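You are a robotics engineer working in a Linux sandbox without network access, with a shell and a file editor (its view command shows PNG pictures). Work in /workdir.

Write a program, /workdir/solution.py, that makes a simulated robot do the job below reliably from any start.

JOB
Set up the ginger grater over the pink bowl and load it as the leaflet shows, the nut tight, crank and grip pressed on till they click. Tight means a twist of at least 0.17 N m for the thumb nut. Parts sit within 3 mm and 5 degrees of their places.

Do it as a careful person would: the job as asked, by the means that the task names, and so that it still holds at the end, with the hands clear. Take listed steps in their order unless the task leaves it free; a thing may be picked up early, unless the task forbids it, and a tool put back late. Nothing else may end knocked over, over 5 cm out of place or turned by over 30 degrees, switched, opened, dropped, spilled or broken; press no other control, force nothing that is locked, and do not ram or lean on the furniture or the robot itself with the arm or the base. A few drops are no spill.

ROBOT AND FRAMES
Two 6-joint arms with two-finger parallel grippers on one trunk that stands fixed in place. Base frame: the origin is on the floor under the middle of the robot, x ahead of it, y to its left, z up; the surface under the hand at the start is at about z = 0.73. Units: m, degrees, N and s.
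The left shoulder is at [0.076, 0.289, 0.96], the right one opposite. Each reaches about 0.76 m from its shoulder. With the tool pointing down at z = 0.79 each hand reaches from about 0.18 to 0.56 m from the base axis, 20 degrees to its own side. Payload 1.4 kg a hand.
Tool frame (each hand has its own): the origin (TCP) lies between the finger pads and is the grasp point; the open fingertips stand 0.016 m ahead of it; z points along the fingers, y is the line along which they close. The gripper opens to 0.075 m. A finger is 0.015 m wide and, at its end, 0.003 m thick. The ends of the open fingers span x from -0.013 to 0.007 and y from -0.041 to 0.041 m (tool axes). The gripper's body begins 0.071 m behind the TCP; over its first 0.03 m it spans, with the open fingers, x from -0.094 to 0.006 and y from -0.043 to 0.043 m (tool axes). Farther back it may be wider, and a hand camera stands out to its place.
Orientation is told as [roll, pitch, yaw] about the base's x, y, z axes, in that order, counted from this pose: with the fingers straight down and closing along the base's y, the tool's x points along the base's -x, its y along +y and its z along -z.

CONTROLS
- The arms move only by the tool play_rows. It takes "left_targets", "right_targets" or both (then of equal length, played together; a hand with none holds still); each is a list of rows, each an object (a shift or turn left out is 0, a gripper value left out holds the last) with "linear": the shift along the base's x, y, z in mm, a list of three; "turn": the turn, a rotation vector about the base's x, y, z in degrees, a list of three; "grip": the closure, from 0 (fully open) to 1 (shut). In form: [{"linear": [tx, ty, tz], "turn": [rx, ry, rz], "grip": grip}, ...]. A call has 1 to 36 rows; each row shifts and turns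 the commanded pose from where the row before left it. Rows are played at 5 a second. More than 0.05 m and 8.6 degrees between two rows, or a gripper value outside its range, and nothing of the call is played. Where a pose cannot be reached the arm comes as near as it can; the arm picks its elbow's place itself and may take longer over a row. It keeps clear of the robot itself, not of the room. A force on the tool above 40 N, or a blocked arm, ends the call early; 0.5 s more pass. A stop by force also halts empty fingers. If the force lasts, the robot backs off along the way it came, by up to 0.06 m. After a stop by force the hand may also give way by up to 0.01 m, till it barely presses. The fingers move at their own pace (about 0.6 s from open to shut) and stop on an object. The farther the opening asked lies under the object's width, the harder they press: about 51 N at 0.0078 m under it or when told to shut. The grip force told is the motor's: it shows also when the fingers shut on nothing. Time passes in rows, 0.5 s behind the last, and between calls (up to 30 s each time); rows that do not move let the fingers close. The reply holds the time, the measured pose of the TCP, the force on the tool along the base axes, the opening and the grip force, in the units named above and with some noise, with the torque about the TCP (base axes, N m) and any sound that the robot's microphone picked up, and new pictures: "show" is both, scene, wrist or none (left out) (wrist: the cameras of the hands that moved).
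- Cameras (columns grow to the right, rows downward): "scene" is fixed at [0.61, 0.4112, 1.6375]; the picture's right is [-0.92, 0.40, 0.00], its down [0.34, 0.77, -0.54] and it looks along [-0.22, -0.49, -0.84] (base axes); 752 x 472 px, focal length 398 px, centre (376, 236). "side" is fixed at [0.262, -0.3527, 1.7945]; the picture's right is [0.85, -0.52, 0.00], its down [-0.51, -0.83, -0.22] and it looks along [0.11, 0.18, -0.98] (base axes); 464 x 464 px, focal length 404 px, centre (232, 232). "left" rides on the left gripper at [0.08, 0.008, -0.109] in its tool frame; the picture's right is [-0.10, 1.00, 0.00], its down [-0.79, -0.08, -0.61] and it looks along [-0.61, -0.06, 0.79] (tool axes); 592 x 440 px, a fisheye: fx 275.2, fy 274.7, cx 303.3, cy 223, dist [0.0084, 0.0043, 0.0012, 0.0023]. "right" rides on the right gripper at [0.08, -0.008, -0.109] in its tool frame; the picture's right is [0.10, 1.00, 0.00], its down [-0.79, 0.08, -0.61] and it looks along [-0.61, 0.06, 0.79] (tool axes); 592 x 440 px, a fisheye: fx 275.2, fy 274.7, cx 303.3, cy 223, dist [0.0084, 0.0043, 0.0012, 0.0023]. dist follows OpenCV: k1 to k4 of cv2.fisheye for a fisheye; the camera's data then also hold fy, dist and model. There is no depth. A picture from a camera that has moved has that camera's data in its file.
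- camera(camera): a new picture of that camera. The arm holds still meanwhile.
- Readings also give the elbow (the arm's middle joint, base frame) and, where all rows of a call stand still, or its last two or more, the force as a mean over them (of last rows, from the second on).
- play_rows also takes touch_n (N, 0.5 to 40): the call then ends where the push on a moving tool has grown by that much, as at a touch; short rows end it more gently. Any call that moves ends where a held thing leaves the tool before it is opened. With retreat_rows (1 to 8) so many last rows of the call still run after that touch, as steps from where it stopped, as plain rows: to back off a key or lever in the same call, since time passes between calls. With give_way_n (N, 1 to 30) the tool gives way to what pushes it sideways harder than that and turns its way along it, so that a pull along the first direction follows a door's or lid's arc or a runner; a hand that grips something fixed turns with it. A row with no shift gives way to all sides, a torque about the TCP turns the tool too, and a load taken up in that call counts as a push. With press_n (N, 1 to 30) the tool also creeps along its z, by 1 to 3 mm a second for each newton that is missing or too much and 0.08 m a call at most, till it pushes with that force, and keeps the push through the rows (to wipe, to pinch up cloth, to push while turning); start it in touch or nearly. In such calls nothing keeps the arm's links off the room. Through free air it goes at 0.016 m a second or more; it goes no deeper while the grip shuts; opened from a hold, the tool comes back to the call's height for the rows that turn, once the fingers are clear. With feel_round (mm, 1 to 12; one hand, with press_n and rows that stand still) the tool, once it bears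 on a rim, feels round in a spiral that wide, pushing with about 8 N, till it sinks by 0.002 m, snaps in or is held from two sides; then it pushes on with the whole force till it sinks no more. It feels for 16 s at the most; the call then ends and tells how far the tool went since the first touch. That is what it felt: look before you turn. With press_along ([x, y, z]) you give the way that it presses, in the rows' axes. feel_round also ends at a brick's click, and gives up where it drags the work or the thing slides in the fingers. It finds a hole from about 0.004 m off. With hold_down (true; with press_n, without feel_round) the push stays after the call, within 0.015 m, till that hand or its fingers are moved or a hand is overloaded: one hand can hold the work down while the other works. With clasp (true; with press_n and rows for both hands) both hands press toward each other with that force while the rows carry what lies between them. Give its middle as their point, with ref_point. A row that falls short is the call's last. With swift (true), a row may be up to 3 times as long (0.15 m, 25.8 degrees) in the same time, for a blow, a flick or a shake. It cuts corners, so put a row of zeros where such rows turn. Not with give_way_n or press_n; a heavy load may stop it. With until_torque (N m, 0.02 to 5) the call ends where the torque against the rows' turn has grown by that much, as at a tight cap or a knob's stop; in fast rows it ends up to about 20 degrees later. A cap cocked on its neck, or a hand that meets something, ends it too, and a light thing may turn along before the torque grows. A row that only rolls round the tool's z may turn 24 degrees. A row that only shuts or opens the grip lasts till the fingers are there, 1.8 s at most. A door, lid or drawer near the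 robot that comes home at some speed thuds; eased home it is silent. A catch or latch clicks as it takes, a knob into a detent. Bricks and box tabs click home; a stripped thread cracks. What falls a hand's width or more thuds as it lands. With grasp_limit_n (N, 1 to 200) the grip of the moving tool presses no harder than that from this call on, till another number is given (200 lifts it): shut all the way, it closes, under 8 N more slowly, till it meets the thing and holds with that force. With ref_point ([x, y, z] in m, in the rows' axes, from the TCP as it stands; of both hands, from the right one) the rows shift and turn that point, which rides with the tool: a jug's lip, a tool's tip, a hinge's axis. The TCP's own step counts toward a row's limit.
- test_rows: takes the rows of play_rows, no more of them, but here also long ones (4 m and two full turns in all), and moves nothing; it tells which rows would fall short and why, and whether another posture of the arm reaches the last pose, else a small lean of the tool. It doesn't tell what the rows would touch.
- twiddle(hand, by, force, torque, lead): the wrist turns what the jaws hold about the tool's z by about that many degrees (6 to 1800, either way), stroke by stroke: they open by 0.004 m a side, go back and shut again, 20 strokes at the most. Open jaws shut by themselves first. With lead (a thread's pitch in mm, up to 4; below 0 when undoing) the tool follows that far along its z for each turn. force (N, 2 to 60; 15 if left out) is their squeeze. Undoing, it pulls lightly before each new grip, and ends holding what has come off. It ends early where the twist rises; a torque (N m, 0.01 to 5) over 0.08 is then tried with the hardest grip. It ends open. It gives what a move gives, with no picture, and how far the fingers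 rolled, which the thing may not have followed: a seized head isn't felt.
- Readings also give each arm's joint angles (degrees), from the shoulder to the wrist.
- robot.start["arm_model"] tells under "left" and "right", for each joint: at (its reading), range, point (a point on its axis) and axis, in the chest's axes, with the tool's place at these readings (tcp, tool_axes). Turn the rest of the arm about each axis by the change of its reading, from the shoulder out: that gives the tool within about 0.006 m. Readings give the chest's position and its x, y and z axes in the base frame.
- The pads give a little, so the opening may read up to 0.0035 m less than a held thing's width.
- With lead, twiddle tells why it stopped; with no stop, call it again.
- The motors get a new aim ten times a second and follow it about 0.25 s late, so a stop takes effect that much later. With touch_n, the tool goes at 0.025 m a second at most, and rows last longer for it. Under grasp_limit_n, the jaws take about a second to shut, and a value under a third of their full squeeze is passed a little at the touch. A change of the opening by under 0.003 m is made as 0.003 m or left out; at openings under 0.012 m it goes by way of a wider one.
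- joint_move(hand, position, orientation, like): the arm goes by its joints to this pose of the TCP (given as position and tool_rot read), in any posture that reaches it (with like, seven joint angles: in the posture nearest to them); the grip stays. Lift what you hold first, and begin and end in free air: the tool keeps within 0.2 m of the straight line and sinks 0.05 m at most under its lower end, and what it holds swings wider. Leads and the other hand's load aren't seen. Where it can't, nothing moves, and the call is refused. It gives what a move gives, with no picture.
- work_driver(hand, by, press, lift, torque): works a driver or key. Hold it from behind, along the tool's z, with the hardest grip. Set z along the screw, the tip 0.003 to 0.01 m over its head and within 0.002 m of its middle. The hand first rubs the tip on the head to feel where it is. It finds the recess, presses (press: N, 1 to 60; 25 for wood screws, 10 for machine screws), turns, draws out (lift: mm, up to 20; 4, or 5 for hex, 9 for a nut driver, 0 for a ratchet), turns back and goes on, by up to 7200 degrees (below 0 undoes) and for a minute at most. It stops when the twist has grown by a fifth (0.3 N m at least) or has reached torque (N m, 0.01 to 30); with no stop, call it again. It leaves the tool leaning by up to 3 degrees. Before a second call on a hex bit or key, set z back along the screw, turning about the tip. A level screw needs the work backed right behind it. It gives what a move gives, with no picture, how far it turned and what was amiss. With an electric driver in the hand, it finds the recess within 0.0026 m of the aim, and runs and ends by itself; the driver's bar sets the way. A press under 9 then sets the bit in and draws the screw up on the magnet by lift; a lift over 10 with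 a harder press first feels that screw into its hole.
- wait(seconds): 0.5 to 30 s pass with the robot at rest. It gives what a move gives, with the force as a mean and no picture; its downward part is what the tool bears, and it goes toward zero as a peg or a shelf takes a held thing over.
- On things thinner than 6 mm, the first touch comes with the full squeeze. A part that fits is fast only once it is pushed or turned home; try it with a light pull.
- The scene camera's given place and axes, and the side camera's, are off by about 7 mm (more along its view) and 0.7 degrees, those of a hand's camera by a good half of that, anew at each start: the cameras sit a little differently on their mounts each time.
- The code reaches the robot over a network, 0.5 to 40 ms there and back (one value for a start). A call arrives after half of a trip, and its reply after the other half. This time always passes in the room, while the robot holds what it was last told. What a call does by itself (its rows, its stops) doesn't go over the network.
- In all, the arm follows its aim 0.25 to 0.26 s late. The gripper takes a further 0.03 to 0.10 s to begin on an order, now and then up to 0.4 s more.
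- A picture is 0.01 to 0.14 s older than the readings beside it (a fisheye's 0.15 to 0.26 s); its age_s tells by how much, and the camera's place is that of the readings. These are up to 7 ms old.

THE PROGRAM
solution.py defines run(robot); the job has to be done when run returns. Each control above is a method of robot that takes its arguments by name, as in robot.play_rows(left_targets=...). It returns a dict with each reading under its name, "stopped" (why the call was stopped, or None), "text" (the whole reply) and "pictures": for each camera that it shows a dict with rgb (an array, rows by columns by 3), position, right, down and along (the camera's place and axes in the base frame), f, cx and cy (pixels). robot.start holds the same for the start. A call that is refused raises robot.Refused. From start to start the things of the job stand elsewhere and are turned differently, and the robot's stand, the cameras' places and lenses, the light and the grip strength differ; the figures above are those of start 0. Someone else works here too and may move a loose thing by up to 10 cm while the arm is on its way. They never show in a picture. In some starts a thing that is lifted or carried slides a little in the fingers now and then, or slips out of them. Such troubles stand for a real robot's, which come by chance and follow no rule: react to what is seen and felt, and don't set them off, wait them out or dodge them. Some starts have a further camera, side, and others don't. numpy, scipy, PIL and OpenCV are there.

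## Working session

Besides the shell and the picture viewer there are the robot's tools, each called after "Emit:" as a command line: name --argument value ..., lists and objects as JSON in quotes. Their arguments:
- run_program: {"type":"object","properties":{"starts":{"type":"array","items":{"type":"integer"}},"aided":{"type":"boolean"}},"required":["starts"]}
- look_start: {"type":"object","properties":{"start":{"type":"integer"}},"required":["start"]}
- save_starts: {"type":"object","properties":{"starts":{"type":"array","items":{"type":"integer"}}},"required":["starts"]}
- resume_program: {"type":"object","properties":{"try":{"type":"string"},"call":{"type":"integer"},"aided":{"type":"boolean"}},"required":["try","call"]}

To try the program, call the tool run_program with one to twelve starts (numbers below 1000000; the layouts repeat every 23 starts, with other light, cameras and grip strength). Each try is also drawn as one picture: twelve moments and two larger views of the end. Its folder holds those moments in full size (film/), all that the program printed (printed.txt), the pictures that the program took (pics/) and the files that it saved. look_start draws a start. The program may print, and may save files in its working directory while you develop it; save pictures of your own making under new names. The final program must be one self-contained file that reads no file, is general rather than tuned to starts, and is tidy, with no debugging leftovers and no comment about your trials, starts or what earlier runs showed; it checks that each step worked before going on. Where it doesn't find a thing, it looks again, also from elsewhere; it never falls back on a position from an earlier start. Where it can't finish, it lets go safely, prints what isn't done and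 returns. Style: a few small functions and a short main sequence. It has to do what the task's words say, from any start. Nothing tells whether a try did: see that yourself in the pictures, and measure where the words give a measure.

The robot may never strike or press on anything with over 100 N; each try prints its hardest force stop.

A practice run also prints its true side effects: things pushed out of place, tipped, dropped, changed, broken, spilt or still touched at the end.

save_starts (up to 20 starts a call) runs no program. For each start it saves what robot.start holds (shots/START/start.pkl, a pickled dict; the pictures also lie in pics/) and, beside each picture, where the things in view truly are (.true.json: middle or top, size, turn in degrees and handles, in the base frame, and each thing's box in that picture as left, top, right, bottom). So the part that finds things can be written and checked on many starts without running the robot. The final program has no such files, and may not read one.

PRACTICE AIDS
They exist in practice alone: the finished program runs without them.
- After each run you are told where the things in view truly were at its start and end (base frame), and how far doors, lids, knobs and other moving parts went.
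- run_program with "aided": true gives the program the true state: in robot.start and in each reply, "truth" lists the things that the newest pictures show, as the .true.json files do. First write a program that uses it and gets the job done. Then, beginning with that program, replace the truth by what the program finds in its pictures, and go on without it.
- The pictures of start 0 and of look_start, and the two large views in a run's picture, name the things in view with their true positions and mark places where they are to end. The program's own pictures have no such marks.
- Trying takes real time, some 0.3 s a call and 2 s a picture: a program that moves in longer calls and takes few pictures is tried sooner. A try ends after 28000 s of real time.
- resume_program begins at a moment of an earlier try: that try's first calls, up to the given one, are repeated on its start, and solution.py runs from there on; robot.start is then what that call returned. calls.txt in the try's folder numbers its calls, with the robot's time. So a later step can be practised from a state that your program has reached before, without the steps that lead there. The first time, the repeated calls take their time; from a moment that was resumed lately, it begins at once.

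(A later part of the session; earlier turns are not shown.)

```bash
cd /workdir; wc -l src/*; ls dev; cat src/10_geometry.py src/15_kinematics.py
```

```text
   92 src/10_geometry.py
   43 src/15_kinematics.py
  126 src/20_shapes.py
  119 src/30_parts.py
  154 src/40_vision.py
  163 src/50_world.py
  143 src/60_arm.py
  163 src/65_plan.py
  116 src/67_grasps.py
  191 src/70_find.py
  262 src/75_handle.py
  123 src/76_base.py
   80 src/77_nut.py
  107 src/78_crank.py
   50 src/80_job.py
 1932 total
F
build.py
d_base.py
d_crank.py
d_fing.py
d_fing2.py
d_fing3.py
d_hous.py
d_more.py
d_more2.py
dims.py
e_arm.py
e_arm2.py
fake.py
gather.py
hooks.py
kin_test.py
layouts.py
lib0.py
load.py
m.py
m1.py
m2.py
m3.py
m4.py
raw.py
show.py
sub.py
t1.py
t_aa.py
t_aa2.py
t_arc.py
t_b3.py
t_body.py
t_body2.py
t_col.py
t_dbg.py
t_dbg2.py
t_dbg3.py
t_drag.py
t_find.py
t_fit.py
t_lay.py
t_plan.py
t_rel.py
t_scan.py
t_site.py
t_twin.py
t_why.py
t_why2.py
t_why3.py
vw.py
"""Assembles the ginger grater. Lengths are in mm, angles in degrees, poses are 4 x 4 matrices."""
import contextlib
import functools
import itertools
import math

import cv2
import numpy as np
from scipy.sparse.csgraph import dijkstra
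from scipy.spatial import ConvexHull
from scipy.spatial.distance import cdist

TABLE = 730.0
EYE = np.eye(4)


class Setback(Exception):
    """A step did not work out."""


class Blocked(Setback):
    """An arm does not get to where it was to go."""


# ---------------------------------------------------------------- poses

def shift(x=0.0, y=0.0, z=0.0):
    pose = np.zeros(np.broadcast(x, y, z).shape + (4, 4)) + EYE
    pose[..., 0, 3], pose[..., 1, 3], pose[..., 2, 3] = x, y, z
    return pose


def turn(axis, angle):
    i, j = {"x": (1, 2), "y": (2, 0), "z": (0, 1)}[axis]
    pose = np.zeros(np.shape(angle) + (4, 4)) + EYE
    pose[..., i, i] = pose[..., j, j] = np.cos(np.radians(angle))
    pose[..., j, i] = np.sin(np.radians(angle))
    pose[..., i, j] = -pose[..., j, i]
    return pose


inv = np.linalg.inv


def at(pose, points):
    origin = pose[:3, 3] if pose.ndim == 2 else pose[..., None, :3, 3]
    return np.asarray(points, float) @ pose[..., :3, :3].swapaxes(-1, -2) + origin


def from_step(step):
    """The pose for a step: a shift and a rotation vector, six numbers in all."""
    pose = shift(*step[:3])
    pose[:3, :3] = cv2.Rodrigues(np.radians(np.asarray(step[3:], float)))[0]
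    return pose


def to_step(pose):
    return np.r_[pose[:3, 3], np.degrees(cv2.Rodrigues(pose[:3, :3])[0].ravel())]


def carry(pose):
    """The matrix that turns a small step in the pose's own axes into the same step in the outer axes."""
    matrix = np.kron(np.eye(2), pose[:3, :3])
    matrix[:3, 3:] = np.radians(np.cross(pose[:3, 3], pose[:3, :3].T).T)
    return matrix


def on_table(x, y, yaw=0.0):
    return shift(x, y, TABLE) @ turn("z", yaw)


def yaw_of(pose):
    return np.degrees(np.arctan2(pose[..., 1, 0], pose[..., 0, 0]))


def wrap(angle, period=360):
    return (angle + period / 2) % period - period / 2


def norm(vectors):
    return np.sqrt((np.asarray(vectors) ** 2).sum(-1))


def unit(vectors):
    return np.asarray(vectors) / (norm(vectors)[..., None] + 1e-12)


def spread(*deviations):
    """A covariance from six standard deviations, or from one for shifts and one for turns."""
    return np.diag(np.square(np.repeat(deviations, 6 // len(deviations)).astype(float)))


# ---------------------------------------------------------------- the arms' geometry

SHOULDER = {"left": np.array([60.0, 300, 960]), "right": np.array([60.0, -300, 960])}
LOWEST, HIGHEST = np.array([-110, -60, 24, -86, -84, -116]), np.array([110, 114, 165, 86, 84, 116])
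STIFFNESS = np.radians([86, 86, 86, 10.8, 10.8, 10.8]) * 1000


def links(side, joints):
    """The frames of the six links and of the tool."""
    a = np.moveaxis(joints, -1, 0)
    steps = [shift(*SHOULDER[side]) @ turn("z", a[0]), shift(20) @ turn("y", a[1]), shift(z=264) @ turn("y", a[2] - 90),
             shift(245, 0, 60) @ turn("y", a[3]), shift(74) @ turn("z", a[4]), turn("x", a[5]),
             turn("y", 90) @ shift(44, 0, 166.3)]
    return list(itertools.accumulate(steps, np.matmul))


def joints_for(side, tool):
    """The joint angles for tool poses, whatever their limits; the elbow comes out straight where the arm is too short."""
    wrist = tool[..., :3, 3] - tool[..., :3, :3] @ (44, 0, 166.3) - SHOULDER[side]
    heading = np.arctan2(wrist[..., 1], wrist[..., 0])
    ahead = np.cos(heading) * tool[..., 0, 2] + np.sin(heading) * tool[..., 1, 2]
    aside = np.cos(heading)[..., None] * tool[..., 1, :3] - np.sin(heading)[..., None] * tool[..., 0, :3]
    pitch = np.arctan2(-tool[..., 2, 2], ahead)
    out, up = norm(wrist[..., :2]) - 20 - 74 * np.cos(pitch), wrist[..., 2] + 74 * np.sin(pitch)
    upper, fore = 264, math.hypot(245, 60)
    bend = np.arccos(np.clip((out ** 2 + up ** 2 - upper ** 2 - fore ** 2) / (2 * upper * fore), -1, 1))
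    lean = np.arctan2(out, up) - np.arctan2(fore * np.sin(bend), upper + fore * np.cos(bend))
    elbow = bend + math.atan2(60, 245)
    return np.degrees(np.stack([heading, lean, elbow, pitch - lean - elbow + np.pi / 2,
                                np.arcsin(np.clip(aside[..., 2], -1, 1)), np.arctan2(aside[..., 0], aside[..., 1])], -1))


def slack(joints):
    """How far the joints are from their nearest limit."""
    return np.minimum(joints - LOWEST, HIGHEST - joints).min(-1)


def joint_slopes(side, joints):
    """The tool's step, in its own axes, for a degree of each joint."""
    *frames, tool = links(side, joints)
    return np.array([carry(inv(tool) @ frame)[:, axis] for frame, axis in zip(frames, (5, 4, 4, 4, 5, 3))]).T
```

```bash
cd /workdir; cat src/20_shapes.py src/30_parts.py
```

```text
# ---------------------------------------------------------------- solids

ANY, RED, PINK, TAN, DARK, GLASS = range(6)


class Solid:
    """A convex piece. Its lines are rows of point, direction, radius, taper, side and length:
    creases have no radius, the others are the flanks of round stretches."""

    def __init__(self, corners, lines):
        self.corners, self.lines = np.asarray(corners, float), np.vstack(lines)
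        self.planes = np.unique(ConvexHull(self.corners).equations.round(5), axis=0).astype(np.float32)

    def span(self, origin, rays, grow):
        """Where each ray enters and leaves the piece."""
        rate = self.planes[:, :3] @ rays.T + np.float32(1e-9)
        reach = (grow - self.planes[:, :3] @ origin - self.planes[:, 3]).astype(np.float32)[:, None] / rate
        return np.where(rate < 0, reach, 0).max(0), np.where(rate > 0, reach, 1e9).min(0)

    def gap(self, points):
        return (self.planes[:, :3] @ points.T.astype(np.float32) + self.planes[:, 3:]).max(0)


def rod(a, b, ra=0.0, rb=None):
    a, b, rb = np.array(a, float), np.array(b, float), ra if rb is None else rb
    length = norm(b - a)
    count = int(np.clip(length / 1.5, 2, 40))
    rows = [[*(a + (b - a) * s), *unit(b - a), ra + (rb - ra) * s, (rb - ra) / length, side, length / count]
            for s in (np.arange(count) + 1) / (count + 1) for side in ((1, -1) if ra or rb else (1,))]
    return np.array(rows)


def circle(frame, radius, count):
    angles = np.arange(count) * 2 * np.pi / count
    return at(frame, np.c_[np.cos(angles), np.sin(angles), 0 * angles] * radius)


def ring(frame, radius, tube=0.0):
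    count = int(np.clip(radius * 4, 16, 100))
    points = circle(frame, radius, count)
    ways = unit(np.cross(frame[:3, 2], points - frame[:3, 3]))
    return np.vstack([np.c_[points, ways, np.tile([tube, 0, side, 2 * np.pi * radius / count], (count, 1))]
                      for side in ((1, -1) if tube else (1,))])


def box(x, y, z, fillet=0.0):
    corners = np.array(list(itertools.product(x, y, z)), float)
    outward = np.sign(corners - corners.mean(0))
    core = corners - outward * fillet
    lines = [rod(core[i], core[i | bit], fillet) for i in range(8) for bit in (1, 2, 4) if not i & bit]
    bulges = unit(list(itertools.product((0, 1), repeat=3)))
    return Solid(np.vstack([core + outward * fillet * bulge for bulge in bulges[:8 if fillet else 1]]), lines)


def wedge(low, high):
    """The piece between two level rectangles, each given as x range, y range and height."""
    corners = np.array([(x, y, z) for xs, ys, z in (low, high) for x in xs for y in ys], float)
    return Solid(corners, [rod(corners[i], corners[i | bit]) for i in range(8) for bit in (1, 2, 4) if not i & bit])


def slab(x, y, z, corner):
    """A plate with round corners."""
    middles = [(x[0] + corner, y[0] + corner), (x[1] - corner, y[0] + corner),
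               (x[1] - corner, y[1] - corner), (x[0] + corner, y[1] - corner)]
    lines = [rod((*m, z[0]), (*m, z[1]), corner) for m in middles]
    for i, out in enumerate(np.array([(0, -1), (1, 0), (0, 1), (-1, 0)]) * corner):
        lines += [rod((*(middles[i] + out), h), (*(middles[(i + 1) % 4] + out), h)) for h in z]
    return Solid(np.vstack([circle(shift(*m, h), corner, 12) for m in middles for h in z]), lines)


def lathe(profile, frame=EYE, creases=None):
    """A turned piece, from pairs of height and radius along the frame's z."""
    lines = [rod(at(frame, (0, 0, h0)), at(frame, (0, 0, h1)), r0, r1)
             for (h0, r0), (h1, r1) in zip(profile, profile[1:])]
    lines += [ring(frame @ shift(z=h), r) for i, (h, r) in enumerate(profile) if creases is None or i in creases]
    return Solid(np.vstack([circle(frame @ shift(z=h), r, 24) for h, r in profile]), lines)


class Shape:
    """Convex pieces less convex cuts, with the lines that a picture can show of them.
    It has a tint between two heights, which holds from near by only if it is matt."""

    def __init__(self, solids, cuts=(), marks=(), tint=ANY, tinted=(-99, 999), matt=True):
        self.solids, self.cuts, self.tint, self.tinted, self.matt = solids, cuts, tint, tinted, matt
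        self.corners = np.vstack([s.corners for s in solids])
        patch = self.corners[np.digitize(self.corners[:, 2], tinted) == 1]
        self.patches = [patch, self.corners] if tint == DARK else [patch]
        self.middle, self.half = (self.corners.max(0) + self.corners.min(0)) / 2, np.ptp(self.corners, axis=0) / 2
        for cut in cuts:
            cut.planes = cut.planes[(self.corners @ cut.planes[:, :3].T + cut.planes[:, 3]).max(0) > 0.1]
        lines = np.vstack([s.lines for s in solids] + [c.lines[c.lines[:, 6] == 0] for c in cuts])
        across = 0.9 * unit(np.cross(lines[:, 3:6], (0.31, 0.57, 0.76)))
        around = [math.cos(a) * across + math.sin(a) * np.cross(lines[:, 3:6], across) for a in np.arange(24) * np.pi / 12]
        filled = np.mean([self.gap(lines[:, :3] + step) < 0 for step in around], axis=0)
        self.lines = np.vstack([lines[(lines[:, 6] > 0) | (abs(abs(filled - 0.5) - 0.25) < 0.18)], *marks])

    def gap(self, points):
        """About how far the points lie outside."""
        return np.max([np.min([s.gap(points) for s in self.solids], 0)] + [-c.gap(points) for c in self.cuts], 0)

    def hides(self, origin, points):
        """Whether the shape stands between the origin and each point."""
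        rays = (points - origin).astype(np.float32)
        gaps = [c.span(origin, rays, 0.5) for c in self.cuts]
        hidden = np.zeros(len(points), bool)
        for solid in self.solids:
            enter, leave = solid.span(origin, rays, -0.25)
            for near, far in gaps * min(len(gaps), 3):
                enter = np.where((near <= enter) & (enter < far), far, enter)
            hidden |= enter < np.minimum(leave, 1)
        return hidden

    def outline(self, origin):
        """Points, directions, lengths and tints of the lines as seen from the origin, hidden ones included."""
        point, way, (radius, taper, side, length) = self.lines[:, :3], self.lines[:, 3:6], self.lines[:, 6:].T
        along = ((origin - point) * way).sum(1)
        toward = origin - point - along[:, None] * way
        facing = (radius + taper * along) / (norm(toward) + 1e-9)
        toward, seen = unit(toward), abs(facing) < 0.98
        out = facing[:, None] * toward + (side * np.sqrt(np.maximum(1 - facing ** 2, 0)))[:, None] * np.cross(way, toward)
        point = point + radius[:, None] * out
        seen &= (abs(point - self.middle) < self.half + 1).all(1)
        tint = np.where((np.digitize(point[:, 2], self.tinted) == 1) & self.matt, self.tint, ANY)
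        return point[seen], (way + taper[:, None] * out)[seen], length[seen], tint[seen]


# ---------------------------------------------------------------- the parts

def both(half, middle=0.0):
    return middle - half, middle + half


def square(half, z, x=0.0, y=0.0):
    return both(half, x), both(half, y), z


def base_shape():
    posts = [lathe([(15.65, 2.9), (31, 2.9)], shift(60, -52.1)), lathe([(15.65, 4), (26.7, 4), (28.2, 2.5)], shift(60, 30), (1,))]
    corners = [[[94.2 * x, 64.1 * y, 9.8, -y * math.sin(a), x * math.cos(a), 0, 5.8, 0, side, 4]]
               for x, y, side in itertools.product((1, -1), repeat=3) for a in np.radians([15, 30, 45, 60, 75])]
    return Shape([box(both(100), both(69.9), (4, 15.65), 5.8), *posts], [], [ring(shift(-39, 0, 16.4), 34.8, 2.3), *corners], RED, (0, 19))


def bowl_shape():
    wall = [(0, 28), (10, 42), (22, 52), (38, 59), (60, 62)]
    shape = Shape([lathe(wall)], [lathe([(max(h, 3), r - 3) for h, r in wall] + [(99, 59)])], tint=PINK)
    flank = ring(shift(z=48), 25, 50) * (0.4, 0.4, 1, 1, 1, 1, 1, 1, 1, 2)
    shape.lines = np.vstack([ring(shift(z=60), 63.5), flank[flank[:, 8] == 1]])
    shape.half[:2] = 63.5
    return shape


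def finger_shape():
    tip, middle, root = ((-5.6, 7.7), (-0.7, 1.75), 12.5), ((-26.7, 8.1), (0.2, 6.3), -14.5), ((-48.6, 8.5), (1.1, 16.7), -40)
    shape = Shape([wedge(middle, tip), wedge(root, middle), wedge(((-66, 9), (1.5, 23), -60), root)], tint=DARK)
    shape.lines = shape.lines[shape.lines[:, 2] > -39.9]
    return shape


def pinch(point, yaw=0.0, bite=8.0, lean=0.0, tilts=range(-180, 180, 10)):
    """Tool poses that close on a point along one line, with the fingertips so far past the point."""
    return [shift(*point) @ turn("z", yaw) @ turn("x", lean) @ turn("z", flip) @ turn("y", 180 + tilt) @ shift(z=bite - 16)
            for flip in (0, 180) for tilt in tilts]


def half_turn(axis, *point):
    return shift(*point) @ turn(axis, 180) @ inv(shift(*point))


def stances(shape, folds):
    """The ways in which a shape may come to lie when it falls over."""
    points = shape.middle + shape.half * np.random.default_rng(0).uniform(-1, 1, (4000, 3))
    centre, planes = points[shape.gap(points) < 0].mean(0), ConvexHull(shape.corners).equations
    for down in [(0, 0, -1), (1, 0, 0), (0, 1, 0), (-1, 0, 0), (0, -1, 0)][:{1: 5, 2: 3}.get(folds, 2)]:
        for _ in range(9):
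            *down, offset = planes[np.argmin(planes[:, :3] @ down / (planes[:, :3] @ centre + planes[:, 3]))]
        yield shift(z=-offset) @ turn("y", math.degrees(math.acos(-round(down[2], 6)))) @ turn("z", -math.degrees(math.atan2(down[1], down[0])))


class Kind:
    """What is known of a part beforehand. It looks the same so many folds round its z, and goes into place down its z.
    Its twin is the half turn after which it looks nearly the same."""

    def __init__(self, shape, pinches=(), folds=1, rests=(EYE,), squeeze=200, twin=None):
        self.shape, self.rests, self.squeeze, self.twin = shape, np.array(rests), squeeze, twin
        self.folds = turn("z", np.arange(folds) * 360 / folds)
        self.falls = np.array([*rests, *(s for s in stances(shape, folds) if abs(s[2, 2] - rests[0][2, 2]) > 0.3)])
        self.grasps = np.array([grasp for _, grasps in pinches for grasp in grasps])
        self.widths = np.array([width for width, grasps in pinches for _ in grasps])
        points = np.vstack([shape.corners, shape.lines[:, :3]])
        self.skin = points[np.unique((points / 14).round(), axis=0, return_index=True)[1]]


ROUND = 24
FINGER = finger_shape()
PALM = Shape([box((-94, 6), both(43), (-85, -62)), lathe([(-200, 30), (-85, 30)], shift(-44))])
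BASE = Kind(base_shape(), twin=half_turn("z"))
BOWL = Kind(bowl_shape(), [(4, pinch((59.5, 0, 52), 90, lean=8))], ROUND, squeeze=25)
COLUMN = Kind(Shape([slab(both(18), both(53), (0, 6), 8), box(both(16), both(15, 11), (3.4, 52), 2.6),
                     box(*square(10.1, (52, 67.9), y=11)), wedge(square(10.1, 67.9, y=11), square(8, 70, y=11))],
                    [lathe([(0, 4.6), (6, 4.6)], shift(y=41)), lathe([(0, 3.6), (6, 3.6)], shift(y=-41))],
                    tint=RED, tinted=(-1, 52.5)),
              [(30, pinch((0, 11, 40))), (32, pinch((0, 11, 40), 90))], twin=half_turn("z", 0, 11))
NUT = Kind(Shape([lathe([(0, 8), (6.4, 8)]), lathe([(6.4, 12.1), (19, 12.1)])], [lathe([(0, 2.9), (19, 2.9)])], tint=TAN, matt=False),
           [(24.2, pinch((0, 0, 13), bite=7))], ROUND)
BARREL = shift(z=52.3) @ turn("y", 90)
HOUSING = Kind(Shape([lathe([(-39.3, 30), (39.3, 30)], BARREL), box((-37, 34.06), both(20.9), (67.3, 97)),
                      box((-14.5, 25.6), both(17.5), (0, 21))],
                     [lathe([(-39.3, 25.76), (34, 25.76)], BARREL), lathe([(34, 8.5), (39.3, 8.5)], BARREL),
                      box((-33.9, 31), both(17.8), (83.6, 97)), box(both(28.8, -1.5), both(14.6), (52.3, 83.6)),
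                      wedge(square(12, 0, 5.5), square(10.4, 2, 5.5)), box(*square(10.4, (2, 18), 5.5))], tint=RED),
               [(41.8, pinch((0, 0, 88))), (60, pinch((0, 0, 52.3))), *((3.1, pinch((x, 0, 93), 90, bite=4)) for x in (32.5, -35.5))],
               twin=half_turn("z"))
DRUM = Kind(Shape([lathe([(36.5, 28.5), (58.5, 28.5)]), lathe([(-33.4, 25.3), (36.5, 25.3)]),
                   lathe([(-44.6, 7.5), (-33.4, 7.5)]), box(*square(5.05, (-58.5, -44.6)))],
                  [lathe([(-31, 22.9), (58.5, 22.9)], creases=(1,))], [ring(shift(z=-31), 25.3)], DARK, (36, 59)),
            [(57, pinch((0, 0, 49), yaw)) for yaw in range(0, 90, 15)]
            + [(50.6, pinch((0, 0, -26), yaw, 1.5, tilts=[*range(115, 150, 5), *range(215, 250, 5)])) for yaw in (-5, 0, 5)],
            4, [shift(z=28.5) @ turn("y", -90), shift(z=26.8) @ turn("y", -87.4)])
CRANK = Kind(Shape([box(*square(12, (0, 18))), box((12, 56), both(8), (0, 14)),
                    lathe([(0, 8), (14, 8)], shift(56)), lathe([(14, 4), (29.7, 4)], shift(56))],
                   [wedge(square(6.8, 0), square(5.3, 1.5)), box(*square(5.3, (1.5, 13)))], tint=DARK, tinted=(-1, 18.5)),
             [*((14, pinch((x, 0, 7), bite=4, lean=90)) for x in (32, 37, 42)), (18, pinch((0, 0, 9), bite=4, lean=90)),
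              *((8, pinch((56, 0, 24), yaw, bite=3)) for yaw in range(0, 180, 10))],
             rests=[shift(z=13) @ turn("y", 5.2) @ turn("x", side) for side in (90, -90)], twin=half_turn("x", 0, 0, 7))
GRIP = Kind(Shape([lathe([(0, 11.9), (16.4, 11.9)], creases=(0,)), lathe([(16.4, 11.9), (26.8, 12.7), (33, 9.1)], creases=(1, 2))],
                  [lathe([(0, 5.8), (1.5, 4.2)]), lathe([(1.5, 4.2), (15, 4.2)], creases=())], tint=TAN),
            [(25, pinch((0, 0, 13), bite=7))], ROUND, [shift(z=11.9) @ turn("y", 88.5)], twin=half_turn("x", 0, 0, 16.5))
HOPPER = Kind(Shape([box(both(32), both(17.55), (0, 56))], [box(both(28.9), both(14.45), (0, 56))], tint=GLASS, matt=False),
              [(35.1, pinch((0, 0, 44))), (64, pinch((0, 0, 44), 90))], 2, squeeze=20)
GINGER = Kind(Shape([lathe([(0, 11.4), (36, 11.4)])], tint=TAN), [(22.8, pinch((0, 0, 31), bite=6))], ROUND, squeeze=6)
PUSHER = Kind(Shape([box(both(28), both(13.6), (2, 45)), wedge((both(26), both(11.6), 0), (both(28), both(13.6), 2)),
                     wedge((both(28), both(13.6), 45), (both(26), both(11.6), 47)),
                     lathe([(47, 8), (56.5, 12.9), (66.8, 12.9), (69, 10)], creases=(1, 2))], tint=TAN),
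              [(27.2, pinch((0, 0, 39), bite=7)), (56, pinch((0, 0, 39), 90, bite=7))], 2)
POSTS = np.array([(60, 30, 25), (60, -52.1, 25)])
POST_HOLDS = [Kind(BASE.shape, [(width, pinch(post, yaw, 5, tilts=range(-40, 41, 10))) for yaw in range(0, 180, 15)])
              for post, width in zip(POSTS, (8, 5.8))]
HUB_PRESS = Kind(CRANK.shape, [(0, pinch((0, 0, 28), yaw, 0, lean, (-15, 0, 15))) for yaw in range(0, 180, 15) for lean in (-30, -15, 0, 15, 30)])
GRIP_CLAMP = Kind(GRIP.shape, [(47, pinch((0, 0, 7), bite=6, lean=90))])
TOWER = Shape([box((-103, 100), both(70), (0, 76)), box((-10, 150), both(35), (0, 210))])
CRADLED = shift(9, 0, 34) @ turn("y", -90)
CRADLE = Kind(Shape([box(both(45), both(34), (0, 24))], tint=TAN), folds=2)
```

```bash
cd /workdir; cat src/40_vision.py src/50_world.py
```

```text
# ---------------------------------------------------------------- fitting shapes to pictures

def ramp(values, none, full):
    return np.clip((values - none) / (full - none), 0, 1)


def tints_of(rgb):
    """How much each pixel is of each tint (1 is plainly so), taking the bright parts of the picture for white."""
    coarse = rgb[::8, ::8].reshape(-1, 3).astype(np.float32)
    white = np.median(coarse[coarse.sum(1) >= np.percentile(coarse.sum(1), 65)], 0) + 0.1
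    hue, depth, light = cv2.split(cv2.cvtColor(cv2.GaussianBlur(rgb / white, (0, 0), 0.7), cv2.COLOR_RGB2HSV))
    hues = [3 * ramp(abs(wrap(hue - middle)), 22, 13) * ramp(depth, least, least + 0.5) * ramp(light, 0.04, 0.12)
            for middle, least in ((1, 0.2), (-40, 0.2), (43, 0.12 + 0.2 * ramp(light, 0.8, 0.3)))]
    red, green, blue = cv2.split(cv2.GaussianBlur(rgb / white, (0, 0), 1.5))
    glass = 2 * ramp((green + blue) / (2 * red + 0.01), 1.0, 1.08) * ramp(light, 0.2, 0.35)
    return np.array([np.ones_like(hue), *hues, 2 * ramp(light, 0.5, 0), glass])


class View:
    """One picture, with its lens and the frame of its camera."""
    numbers = itertools.count()

    def __init__(self, picture, camera):
        self.rgb, self.tints, self.camera, self.number = picture["rgb"], tints_of(picture["rgb"]), camera, next(View.numbers)
        self.focal = np.array([picture["f"], picture.get("fy", picture["f"])])
        self.centre = np.array([picture["cx"], picture["cy"]]) - 0.5
        self.bend = np.r_[picture["dist"][::-1], 1] if picture.get("model") == "fisheye" else None
        self.size = np.array(self.rgb.shape[1::-1])
        mix = np.array([[0.5, 0.6, 0.4], [1.3, -1.3, 0], [0.7, 0.7, -1.4]], np.float32)
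        self.tones = cv2.transform(self.rgb.astype(np.float32), mix)
        self.grain = float(np.median(norm(self.tones - cv2.blur(self.tones, (3, 3)))[:200, 150:450]))

    def project(self, points):
        """Pixels of points that are given in the camera's frame."""
        if self.bend is None:
            return points[..., :2] / np.maximum(points[..., 2:], 1e-6) * self.focal + self.centre
        off = norm(points[..., :2]) + 1e-9
        angle = np.minimum(np.arctan2(off, points[..., 2]), 1.6)
        return points[..., :2] * (angle * np.polyval(self.bend, angle ** 2) / off)[..., None] * self.focal + self.centre

    def rays(self, pixels):
        flat = (np.asarray(pixels, float) - self.centre) / self.focal
        if self.bend is None:
            return unit(np.concatenate([flat, np.ones_like(flat[..., :1])], -1))
        angle = bent = norm(flat)
        for _ in range(4):
            angle = bent / np.polyval(self.bend, angle ** 2)
        return np.concatenate([unit(flat) * np.sin(angle)[..., None], np.cos(angle)[..., None]], -1)

    def shows(self, pixels, margin=4):
        inside = ((pixels > margin) & (pixels < self.size - 1 - margin)).all(-1)
        return inside if self.bend is None else inside & (norm(pixels - self.centre) < 305 - margin)


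def sample(image, pixels):
    pixels = pixels.astype(np.float32)
    return cv2.remap(image, pixels[..., 0], pixels[..., 1], cv2.INTER_LINEAR, borderMode=cv2.BORDER_REPLICATE)


def visible_lines(view, group, pose, blockers=()):
    """Points, pixels, normals, weights and tints of the lines of a group of (shape, place) at a pose in the camera's frame."""
    eye = inv(pose)[:3, 3]
    found = [(place, *shape.outline(at(inv(place), eye))) for shape, place in group]
    points = np.vstack([at(place, p) for place, p, *_ in found])
    ways = np.vstack([w @ place[:3, :3].T for place, _, w, *_ in found])
    lengths, tints = np.hstack([f[3:] for f in found])
    pixels = view.project(at(pose, points))
    tangents = (view.project(at(pose, points + 0.1 * ways)) - pixels) * 10
    weights = np.minimum(norm(tangents) * lengths / 4, 1)
    keep = np.flatnonzero(view.shows(pixels) & (weights > 0.08))
    for shape, place in [(s, pose @ p) for s, p in group] + list(blockers):
        keep = keep[~shape.hides(inv(place)[:3, 3], at(inv(place) @ pose, points[keep]))]
    return points[keep], pixels[keep], unit(tangents[keep])[:, ::-1] * (1, -1), weights[keep], tints[keep]


def crowded(pixels, normals):
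    """Which line samples have another line so close beside them that the two blur into one."""
    apart = (pixels[None] - pixels[:, None]).astype(np.float32)
    across = abs(apart[..., 0] * normals[:, None, 0] + apart[..., 1] * normals[:, None, 1])
    along = abs(apart[..., 0] * normals[:, None, 1] - apart[..., 1] * normals[:, None, 0])
    return ((across > 0.7) & (across < 2.6) & (along < 2.5) & (abs(normals @ normals.T) > 0.9)).any(1)


def edges_across(view, pixels, normals, tints, reach):
    """Offsets and strengths of the edges that cross each normal, and how well one of their sides has the right tint."""
    steps = np.arange(-reach - 2.5, reach + 2.6, 0.5)
    spots = pixels[:, None] + steps[:, None] * normals[:, None]
    aside = (normals[:, ::-1] * (1, -1))[:, None]
    profile = sum(sample(view.tones, spots + s * aside) for s in (-1.5, -0.5, 0.5, 1.5)) / 4
    slope = norm(cv2.filter2D(profile, -1, np.array([[-0.12, -0.35, -0.35, 0, 0.35, 0.35, 0.12]], np.float32)))[:, 3:-3]
    before, peak, after = slope[:, :-2], slope[:, 1:-1], slope[:, 2:]
    offsets = steps[4:-4] + 0.25 * np.clip((after - before) / np.maximum(2 * peak - before - after, 1e-6), -1, 1)
    strengths = np.where((peak >= before) & (peak > after), np.maximum(peak - 0.5 * view.grain - 1, 0), 0)
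    tinted = sample(view.tints.reshape(-1, view.size[0]), spots + np.outer(tints, (0, view.size[1]))[:, None])
    return offsets, strengths, 0.2 + 0.8 * np.maximum(tinted[:, :-8], tinted[:, 8:]).clip(0, 1)


def best_shift(view, pixels, normals, weights, reach):
    """The shift in the picture that lays most of the lines on edges of their own direction, and how well."""
    stride = 1 + len(pixels) // 250
    pixels, normals, weights = pixels[::stride], normals[::stride], weights[::stride]
    if not hasattr(view, "edge_ways"):
        smooth = cv2.GaussianBlur(view.tones, (0, 0), 1.2)
        dx, dy = cv2.Sobel(smooth, -1, 1, 0) / 8, cv2.Sobel(smooth, -1, 0, 1) / 8
        power = (dx * dx + dy * dy).sum(-1)
        soft = np.sqrt(power) * (np.sqrt(power) + 3 + 0.3 * view.grain) + 1e-6
        view.edge_ways = cv2.GaussianBlur(np.dstack([(dx * dx - dy * dy).sum(-1), 2 * (dx * dy).sum(-1)]) / soft[..., None], (0, 0), 1)
    steps = np.arange(-reach, reach + 0.1, 2.0)
    moves = np.array(list(itertools.product(steps, steps)))
    doubled = np.c_[normals[:, 0] ** 2 - normals[:, 1] ** 2, 2 * normals[:, 0] * normals[:, 1]] * weights[:, None]
    scores = sample(view.edge_ways, moves[:, None] + pixels).reshape(len(moves), -1) @ doubled.ravel() / weights.sum()
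    best = np.argmax(scores * (1 - 0.1 * (norm(moves) / reach) ** 2))
    return moves[best], scores[best]


class Fit:
    """A pose in the camera's frame, what the picture tells of it (in the body's axes), and the share of lines found."""

    def __init__(self, pose, information=np.zeros((6, 6)), score=0.0, support=0.0, surprise=0.0):
        self.pose, self.information, self.score, self.support = pose, information, score, support
        self.merit = score - 0.003 * surprise


def fit(view, group, guess, doubt, start, search=0, blockers=(), reaches=(5, 3, 2)):
    """Lays the group's lines on the picture's edges. The doubt tells how far off the guess may be, in its own axes."""
    pose, result, prior = start, Fit(guess), inv(doubt)
    for reach in ((search,) if search else ()) + tuple(reaches):
        points, pixels, normals, weights, tints = visible_lines(view, group, pose, blockers)
        if weights.sum() < 5:
            return Fit(guess)
        if search:
            old, new = view.rays([pixels.mean(0), pixels.mean(0) + best_shift(view, pixels, normals, weights, search)[0]])
            pose, search = shift(*(new - old) * norm(at(pose, points.mean(0)))) @ pose, 0
            continue
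        weights = weights * np.where(crowded(pixels, normals), 0.2, 1)
        offsets, strengths, tinted = edges_across(view, pixels, normals, tints, reach)
        slopes = np.stack([((view.project(at(pose @ from_step(d), points)) - pixels) * normals).sum(1) * 100
                           for d in np.eye(6) / 100], 1)
        drift, step, rows = to_step(inv(guess) @ pose), np.zeros(6), np.arange(len(points))
        for width in np.geomspace(reach * 0.7, max(reach * 0.2, 0.5), 6):
            misses = offsets - (slopes @ step)[:, None]
            best = np.argmax(tinted * np.sqrt(strengths) / (1 + (misses / (2 * width)) ** 2), 1)
            clear = strengths[rows, best] / (strengths[rows, best] + view.grain + 3)
            agree = 1 / (1 + (misses[rows, best] / width) ** 2) ** 2
            weighted = slopes.T * weights * clear * tinted[rows, best] * agree / width ** 2 / 2
            step = np.linalg.solve(weighted @ slopes + prior, weighted @ offsets[rows, best] - prior @ drift)
        pose, drift = pose @ from_step(step), drift + step
        found = np.minimum(2 * clear, 1) * tinted[rows, best] * (abs(misses[rows, best]) < 0.9)
        murky = sample(view.tints[DARK], pixels + np.multiply.outer((-2, 2), normals)).min(0) > 1
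        expected = weights @ np.where(murky, np.maximum(found, 0.35), 1) + 1
        result = Fit(pose, weighted @ slopes, weights @ found / expected, weights @ found, drift @ prior @ drift)
    return result


# ---------------------------------------------------------------- where everything is

STATES, SEEN = 6 * 26, 0.55
HELD, LYING = spread(3, 6), spread(6, 6, 0.3, 0.5, 0.5, 8)


class Frame:
    """A pose that hangs on another one. One Kalman filter keeps the errors of all frames."""

    def __init__(self, parent, place, doubt):
        self.world = parent.world
        self.slot = slice(6 * len(self.world.frames), 6 * len(self.world.frames) + 6)
        self.world.frames.append(self)
        self.put(parent, place, doubt)

    @property
    def pose(self):
        return self.parent.pose @ self.place

    def own_slopes(self):
        return np.eye(6)

    def slopes(self):
        """The frame's step, in its own axes, for each of the filter's errors."""
        slopes = carry(inv(self.place)) @ self.parent.slopes()
        slopes[:, self.slot] += self.own_slopes()
        return slopes

    def slopes_from(self, other):
        return self.slopes() - carry(inv(self.pose) @ other.pose) @ other.slopes()

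    def correct(self, step):
        self.place = self.place @ from_step(step)

    def loosen(self, doubt):
        self.world.doubt[self.slot, self.slot] += doubt

    def put(self, parent, place, doubt):
        self.parent, self.place = parent, place
        self.world.doubt[self.slot] = self.world.doubt[:, self.slot] = 0
        self.world.doubt[self.slot, self.slot] = doubt

    def hang_on(self, parent):
        change = np.eye(STATES)
        change[self.slot] = self.slopes_from(parent)
        self.world.doubt = change @ self.world.doubt @ change.T
        self.parent, self.place = parent, inv(parent.pose) @ self.pose


class Thing(Frame):
    """It hangs on the world while it lies loose, on an arm while it is held, and on another thing once it is fitted.
    It is known by the sum of its sightings, each worth less than 1; the way round that it is taken to lie has a lead on the others."""

    def __init__(self, world, name, kind):
        self.name, self.kind, self.shape, self.known, self.lead = name, kind, kind.shape, 0.0, 0.0
        self.rests = CRADLED[None] if kind is DRUM else kind.rests
        super().__init__(world, EYE, spread(0))

    @property
    def middle(self):
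        return at(self.pose, self.shape.middle)

    @property
    def fitted(self):
        return isinstance(self.parent, Thing)

    def in_own_axes(self, doubt):
        """Takes a doubt about the thing's middle, in the room's axes."""
        matrix = carry(inv(self.pose) @ shift(*self.middle))
        return matrix @ doubt @ matrix.T

    def loosen(self, doubt):
        super().loosen(self.in_own_axes(doubt))


class World:
    pose = EYE

    def __init__(self, robot):
        self.robot, self.world, self.frames, self.doubt = robot, self, [], np.zeros((STATES, STATES))
        self.chance, self.reply, self.clicked = np.random.default_rng(0), robot.start, False
        self.arms = self.left, self.right = Arm(self, "left"), Arm(self, "right")
        self.left.other, self.right.other = self.right, self.left
        kinds = dict(base=BASE, bowl=BOWL, drum=DRUM, cradle=CRADLE, housing=HOUSING, column=COLUMN, pusher=PUSHER,
                     crank=CRANK, ginger=GINGER, second_ginger=GINGER, nut=NUT, grip=GRIP, hopper=HOPPER)
        self.things = [Thing(self, name, kind) for name, kind in kinds.items()]
        self.__dict__.update({thing.name: thing for thing in self.things})
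        self.table, self.kept, self.sighted = np.zeros((0, 2)), np.zeros((0, 4, 4)), []

    @property
    def loose(self):
        return [thing for thing in self.things if thing.parent is self and thing is not self.cradle]

    def slopes(self):
        return np.zeros((6, STATES))

    def correct(self, errors):
        for frame in self.frames:
            frame.correct(errors[frame.slot])


def blockers_for(eye, things, arms):
    """The shapes, placed in the camera's frame, that may stand between a camera pose and some things."""
    placed = [(t.shape, t.pose) for t in things[0].world.things if t.known and t not in things and t.kind not in (CRADLE, HOPPER)]
    placed += [(shape, arm.pose @ place) for arm in arms for shape, place in arm.fingers() + [(PALM, EYE)]]
    line = np.vstack([np.linspace(eye[:3, 3], t.middle, 20) for t in things])
    cone = np.hstack([np.linspace(0, norm(t.shape.half), 20) for t in things])
    return [(shape, inv(eye) @ pose) for shape, pose in placed
            if (norm(line - at(pose, shape.middle)) - cone).min() < norm(shape.half)]


def best_fit(view, group, guess, doubt, blockers, start=None):
    """Fits from as many starts as the doubt calls for."""
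    if start is not None:
        return fit(view, group, guess, doubt, start, 0, blockers)
    steps = np.random.default_rng(0).multivariate_normal(np.zeros(6), doubt, 16, check_valid="ignore")
    starts = [guess, guess] + [guess @ from_step(step) for step in steps]
    corners = group[0][0].corners
    moves = view.project(at(np.array(starts), corners)) - view.project(at(guess, corners))
    slip, warp = np.sqrt((moves.mean(1) ** 2).mean()), moves.std(1).mean()
    fits = []
    for start, reaches in zip(starts[:int(min(2 + 3 * warp, 12))], itertools.cycle([(4, 3, 2), (8, 5, 3, 2)])):
        fits.append(fit(view, group, guess, doubt, start, min(4 * slip, 60) * (slip > 1.5), blockers, reaches))
        if fits[-1].merit > 0.88:
            break
    return max(fits, key=lambda found: found.merit)


def picture_noise(view, shape, pose):
    """What a good fit leaves in doubt, however many edges it has."""
    distance, ray, size = norm(at(pose, shape.middle)), unit(inv(pose)[:3, 3] - shape.middle), norm(shape.half)
    blur = 0.25 * distance / view.focal[0]
    noise = spread(blur + 0.003 * size, np.degrees(blur / size) + 0.1)
    noise[:3, :3] += np.outer(ray, ray) * (0.7 * blur * distance / size) ** 2
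    return noise


def observe(view, thing, *company, start=None):
    """Corrects the filter by what a picture shows of a thing, or of several as one body."""
    world, camera = thing.world, view.camera
    guess, slopes = inv(camera.pose) @ thing.pose, thing.slopes_from(camera)
    group = [(t.shape, inv(thing.pose) @ t.pose) for t in (thing, *company)]
    blockers = blockers_for(camera.pose, [thing, *company], world.arms)
    noise = picture_noise(view, thing.shape, guess) + spread(1, 0.5) * bool(company)
    doubt = slopes @ world.doubt @ slopes.T + noise
    found = best_fit(view, group, guess, doubt, blockers, start)
    if found.merit < 0.75 and not company and thing.parent in (world, camera.parent):
        upset = LYING if thing.parent is world else HELD
        second = best_fit(view, group, guess, doubt + thing.in_own_axes(upset), blockers)
        if second.merit > max(found.merit + 0.1, SEEN) + 4 / (second.support + 1):
            thing.loosen(upset)
            found, doubt = second, doubt + thing.in_own_axes(upset)
    if found.score > SEEN:
        pull = (found.information + inv(doubt)) @ to_step(inv(guess) @ found.pose)
        doubt = slopes @ world.doubt @ slopes.T + noise * (1 + 8 * max(0.85 - found.score, 0)) ** 2
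        gain, left = world.doubt @ slopes.T @ inv(doubt), inv(found.information + inv(doubt))
        world.doubt = world.doubt - gain @ (doubt - left) @ gain.T
        world.doubt = (world.doubt + world.doubt.T) / 2
        world.correct(gain @ left @ pull)
        world.correct(gain @ to_step(inv(thing.pose) @ camera.pose @ guess @ from_step(slopes @ gain @ left @ pull)))
    return found
```

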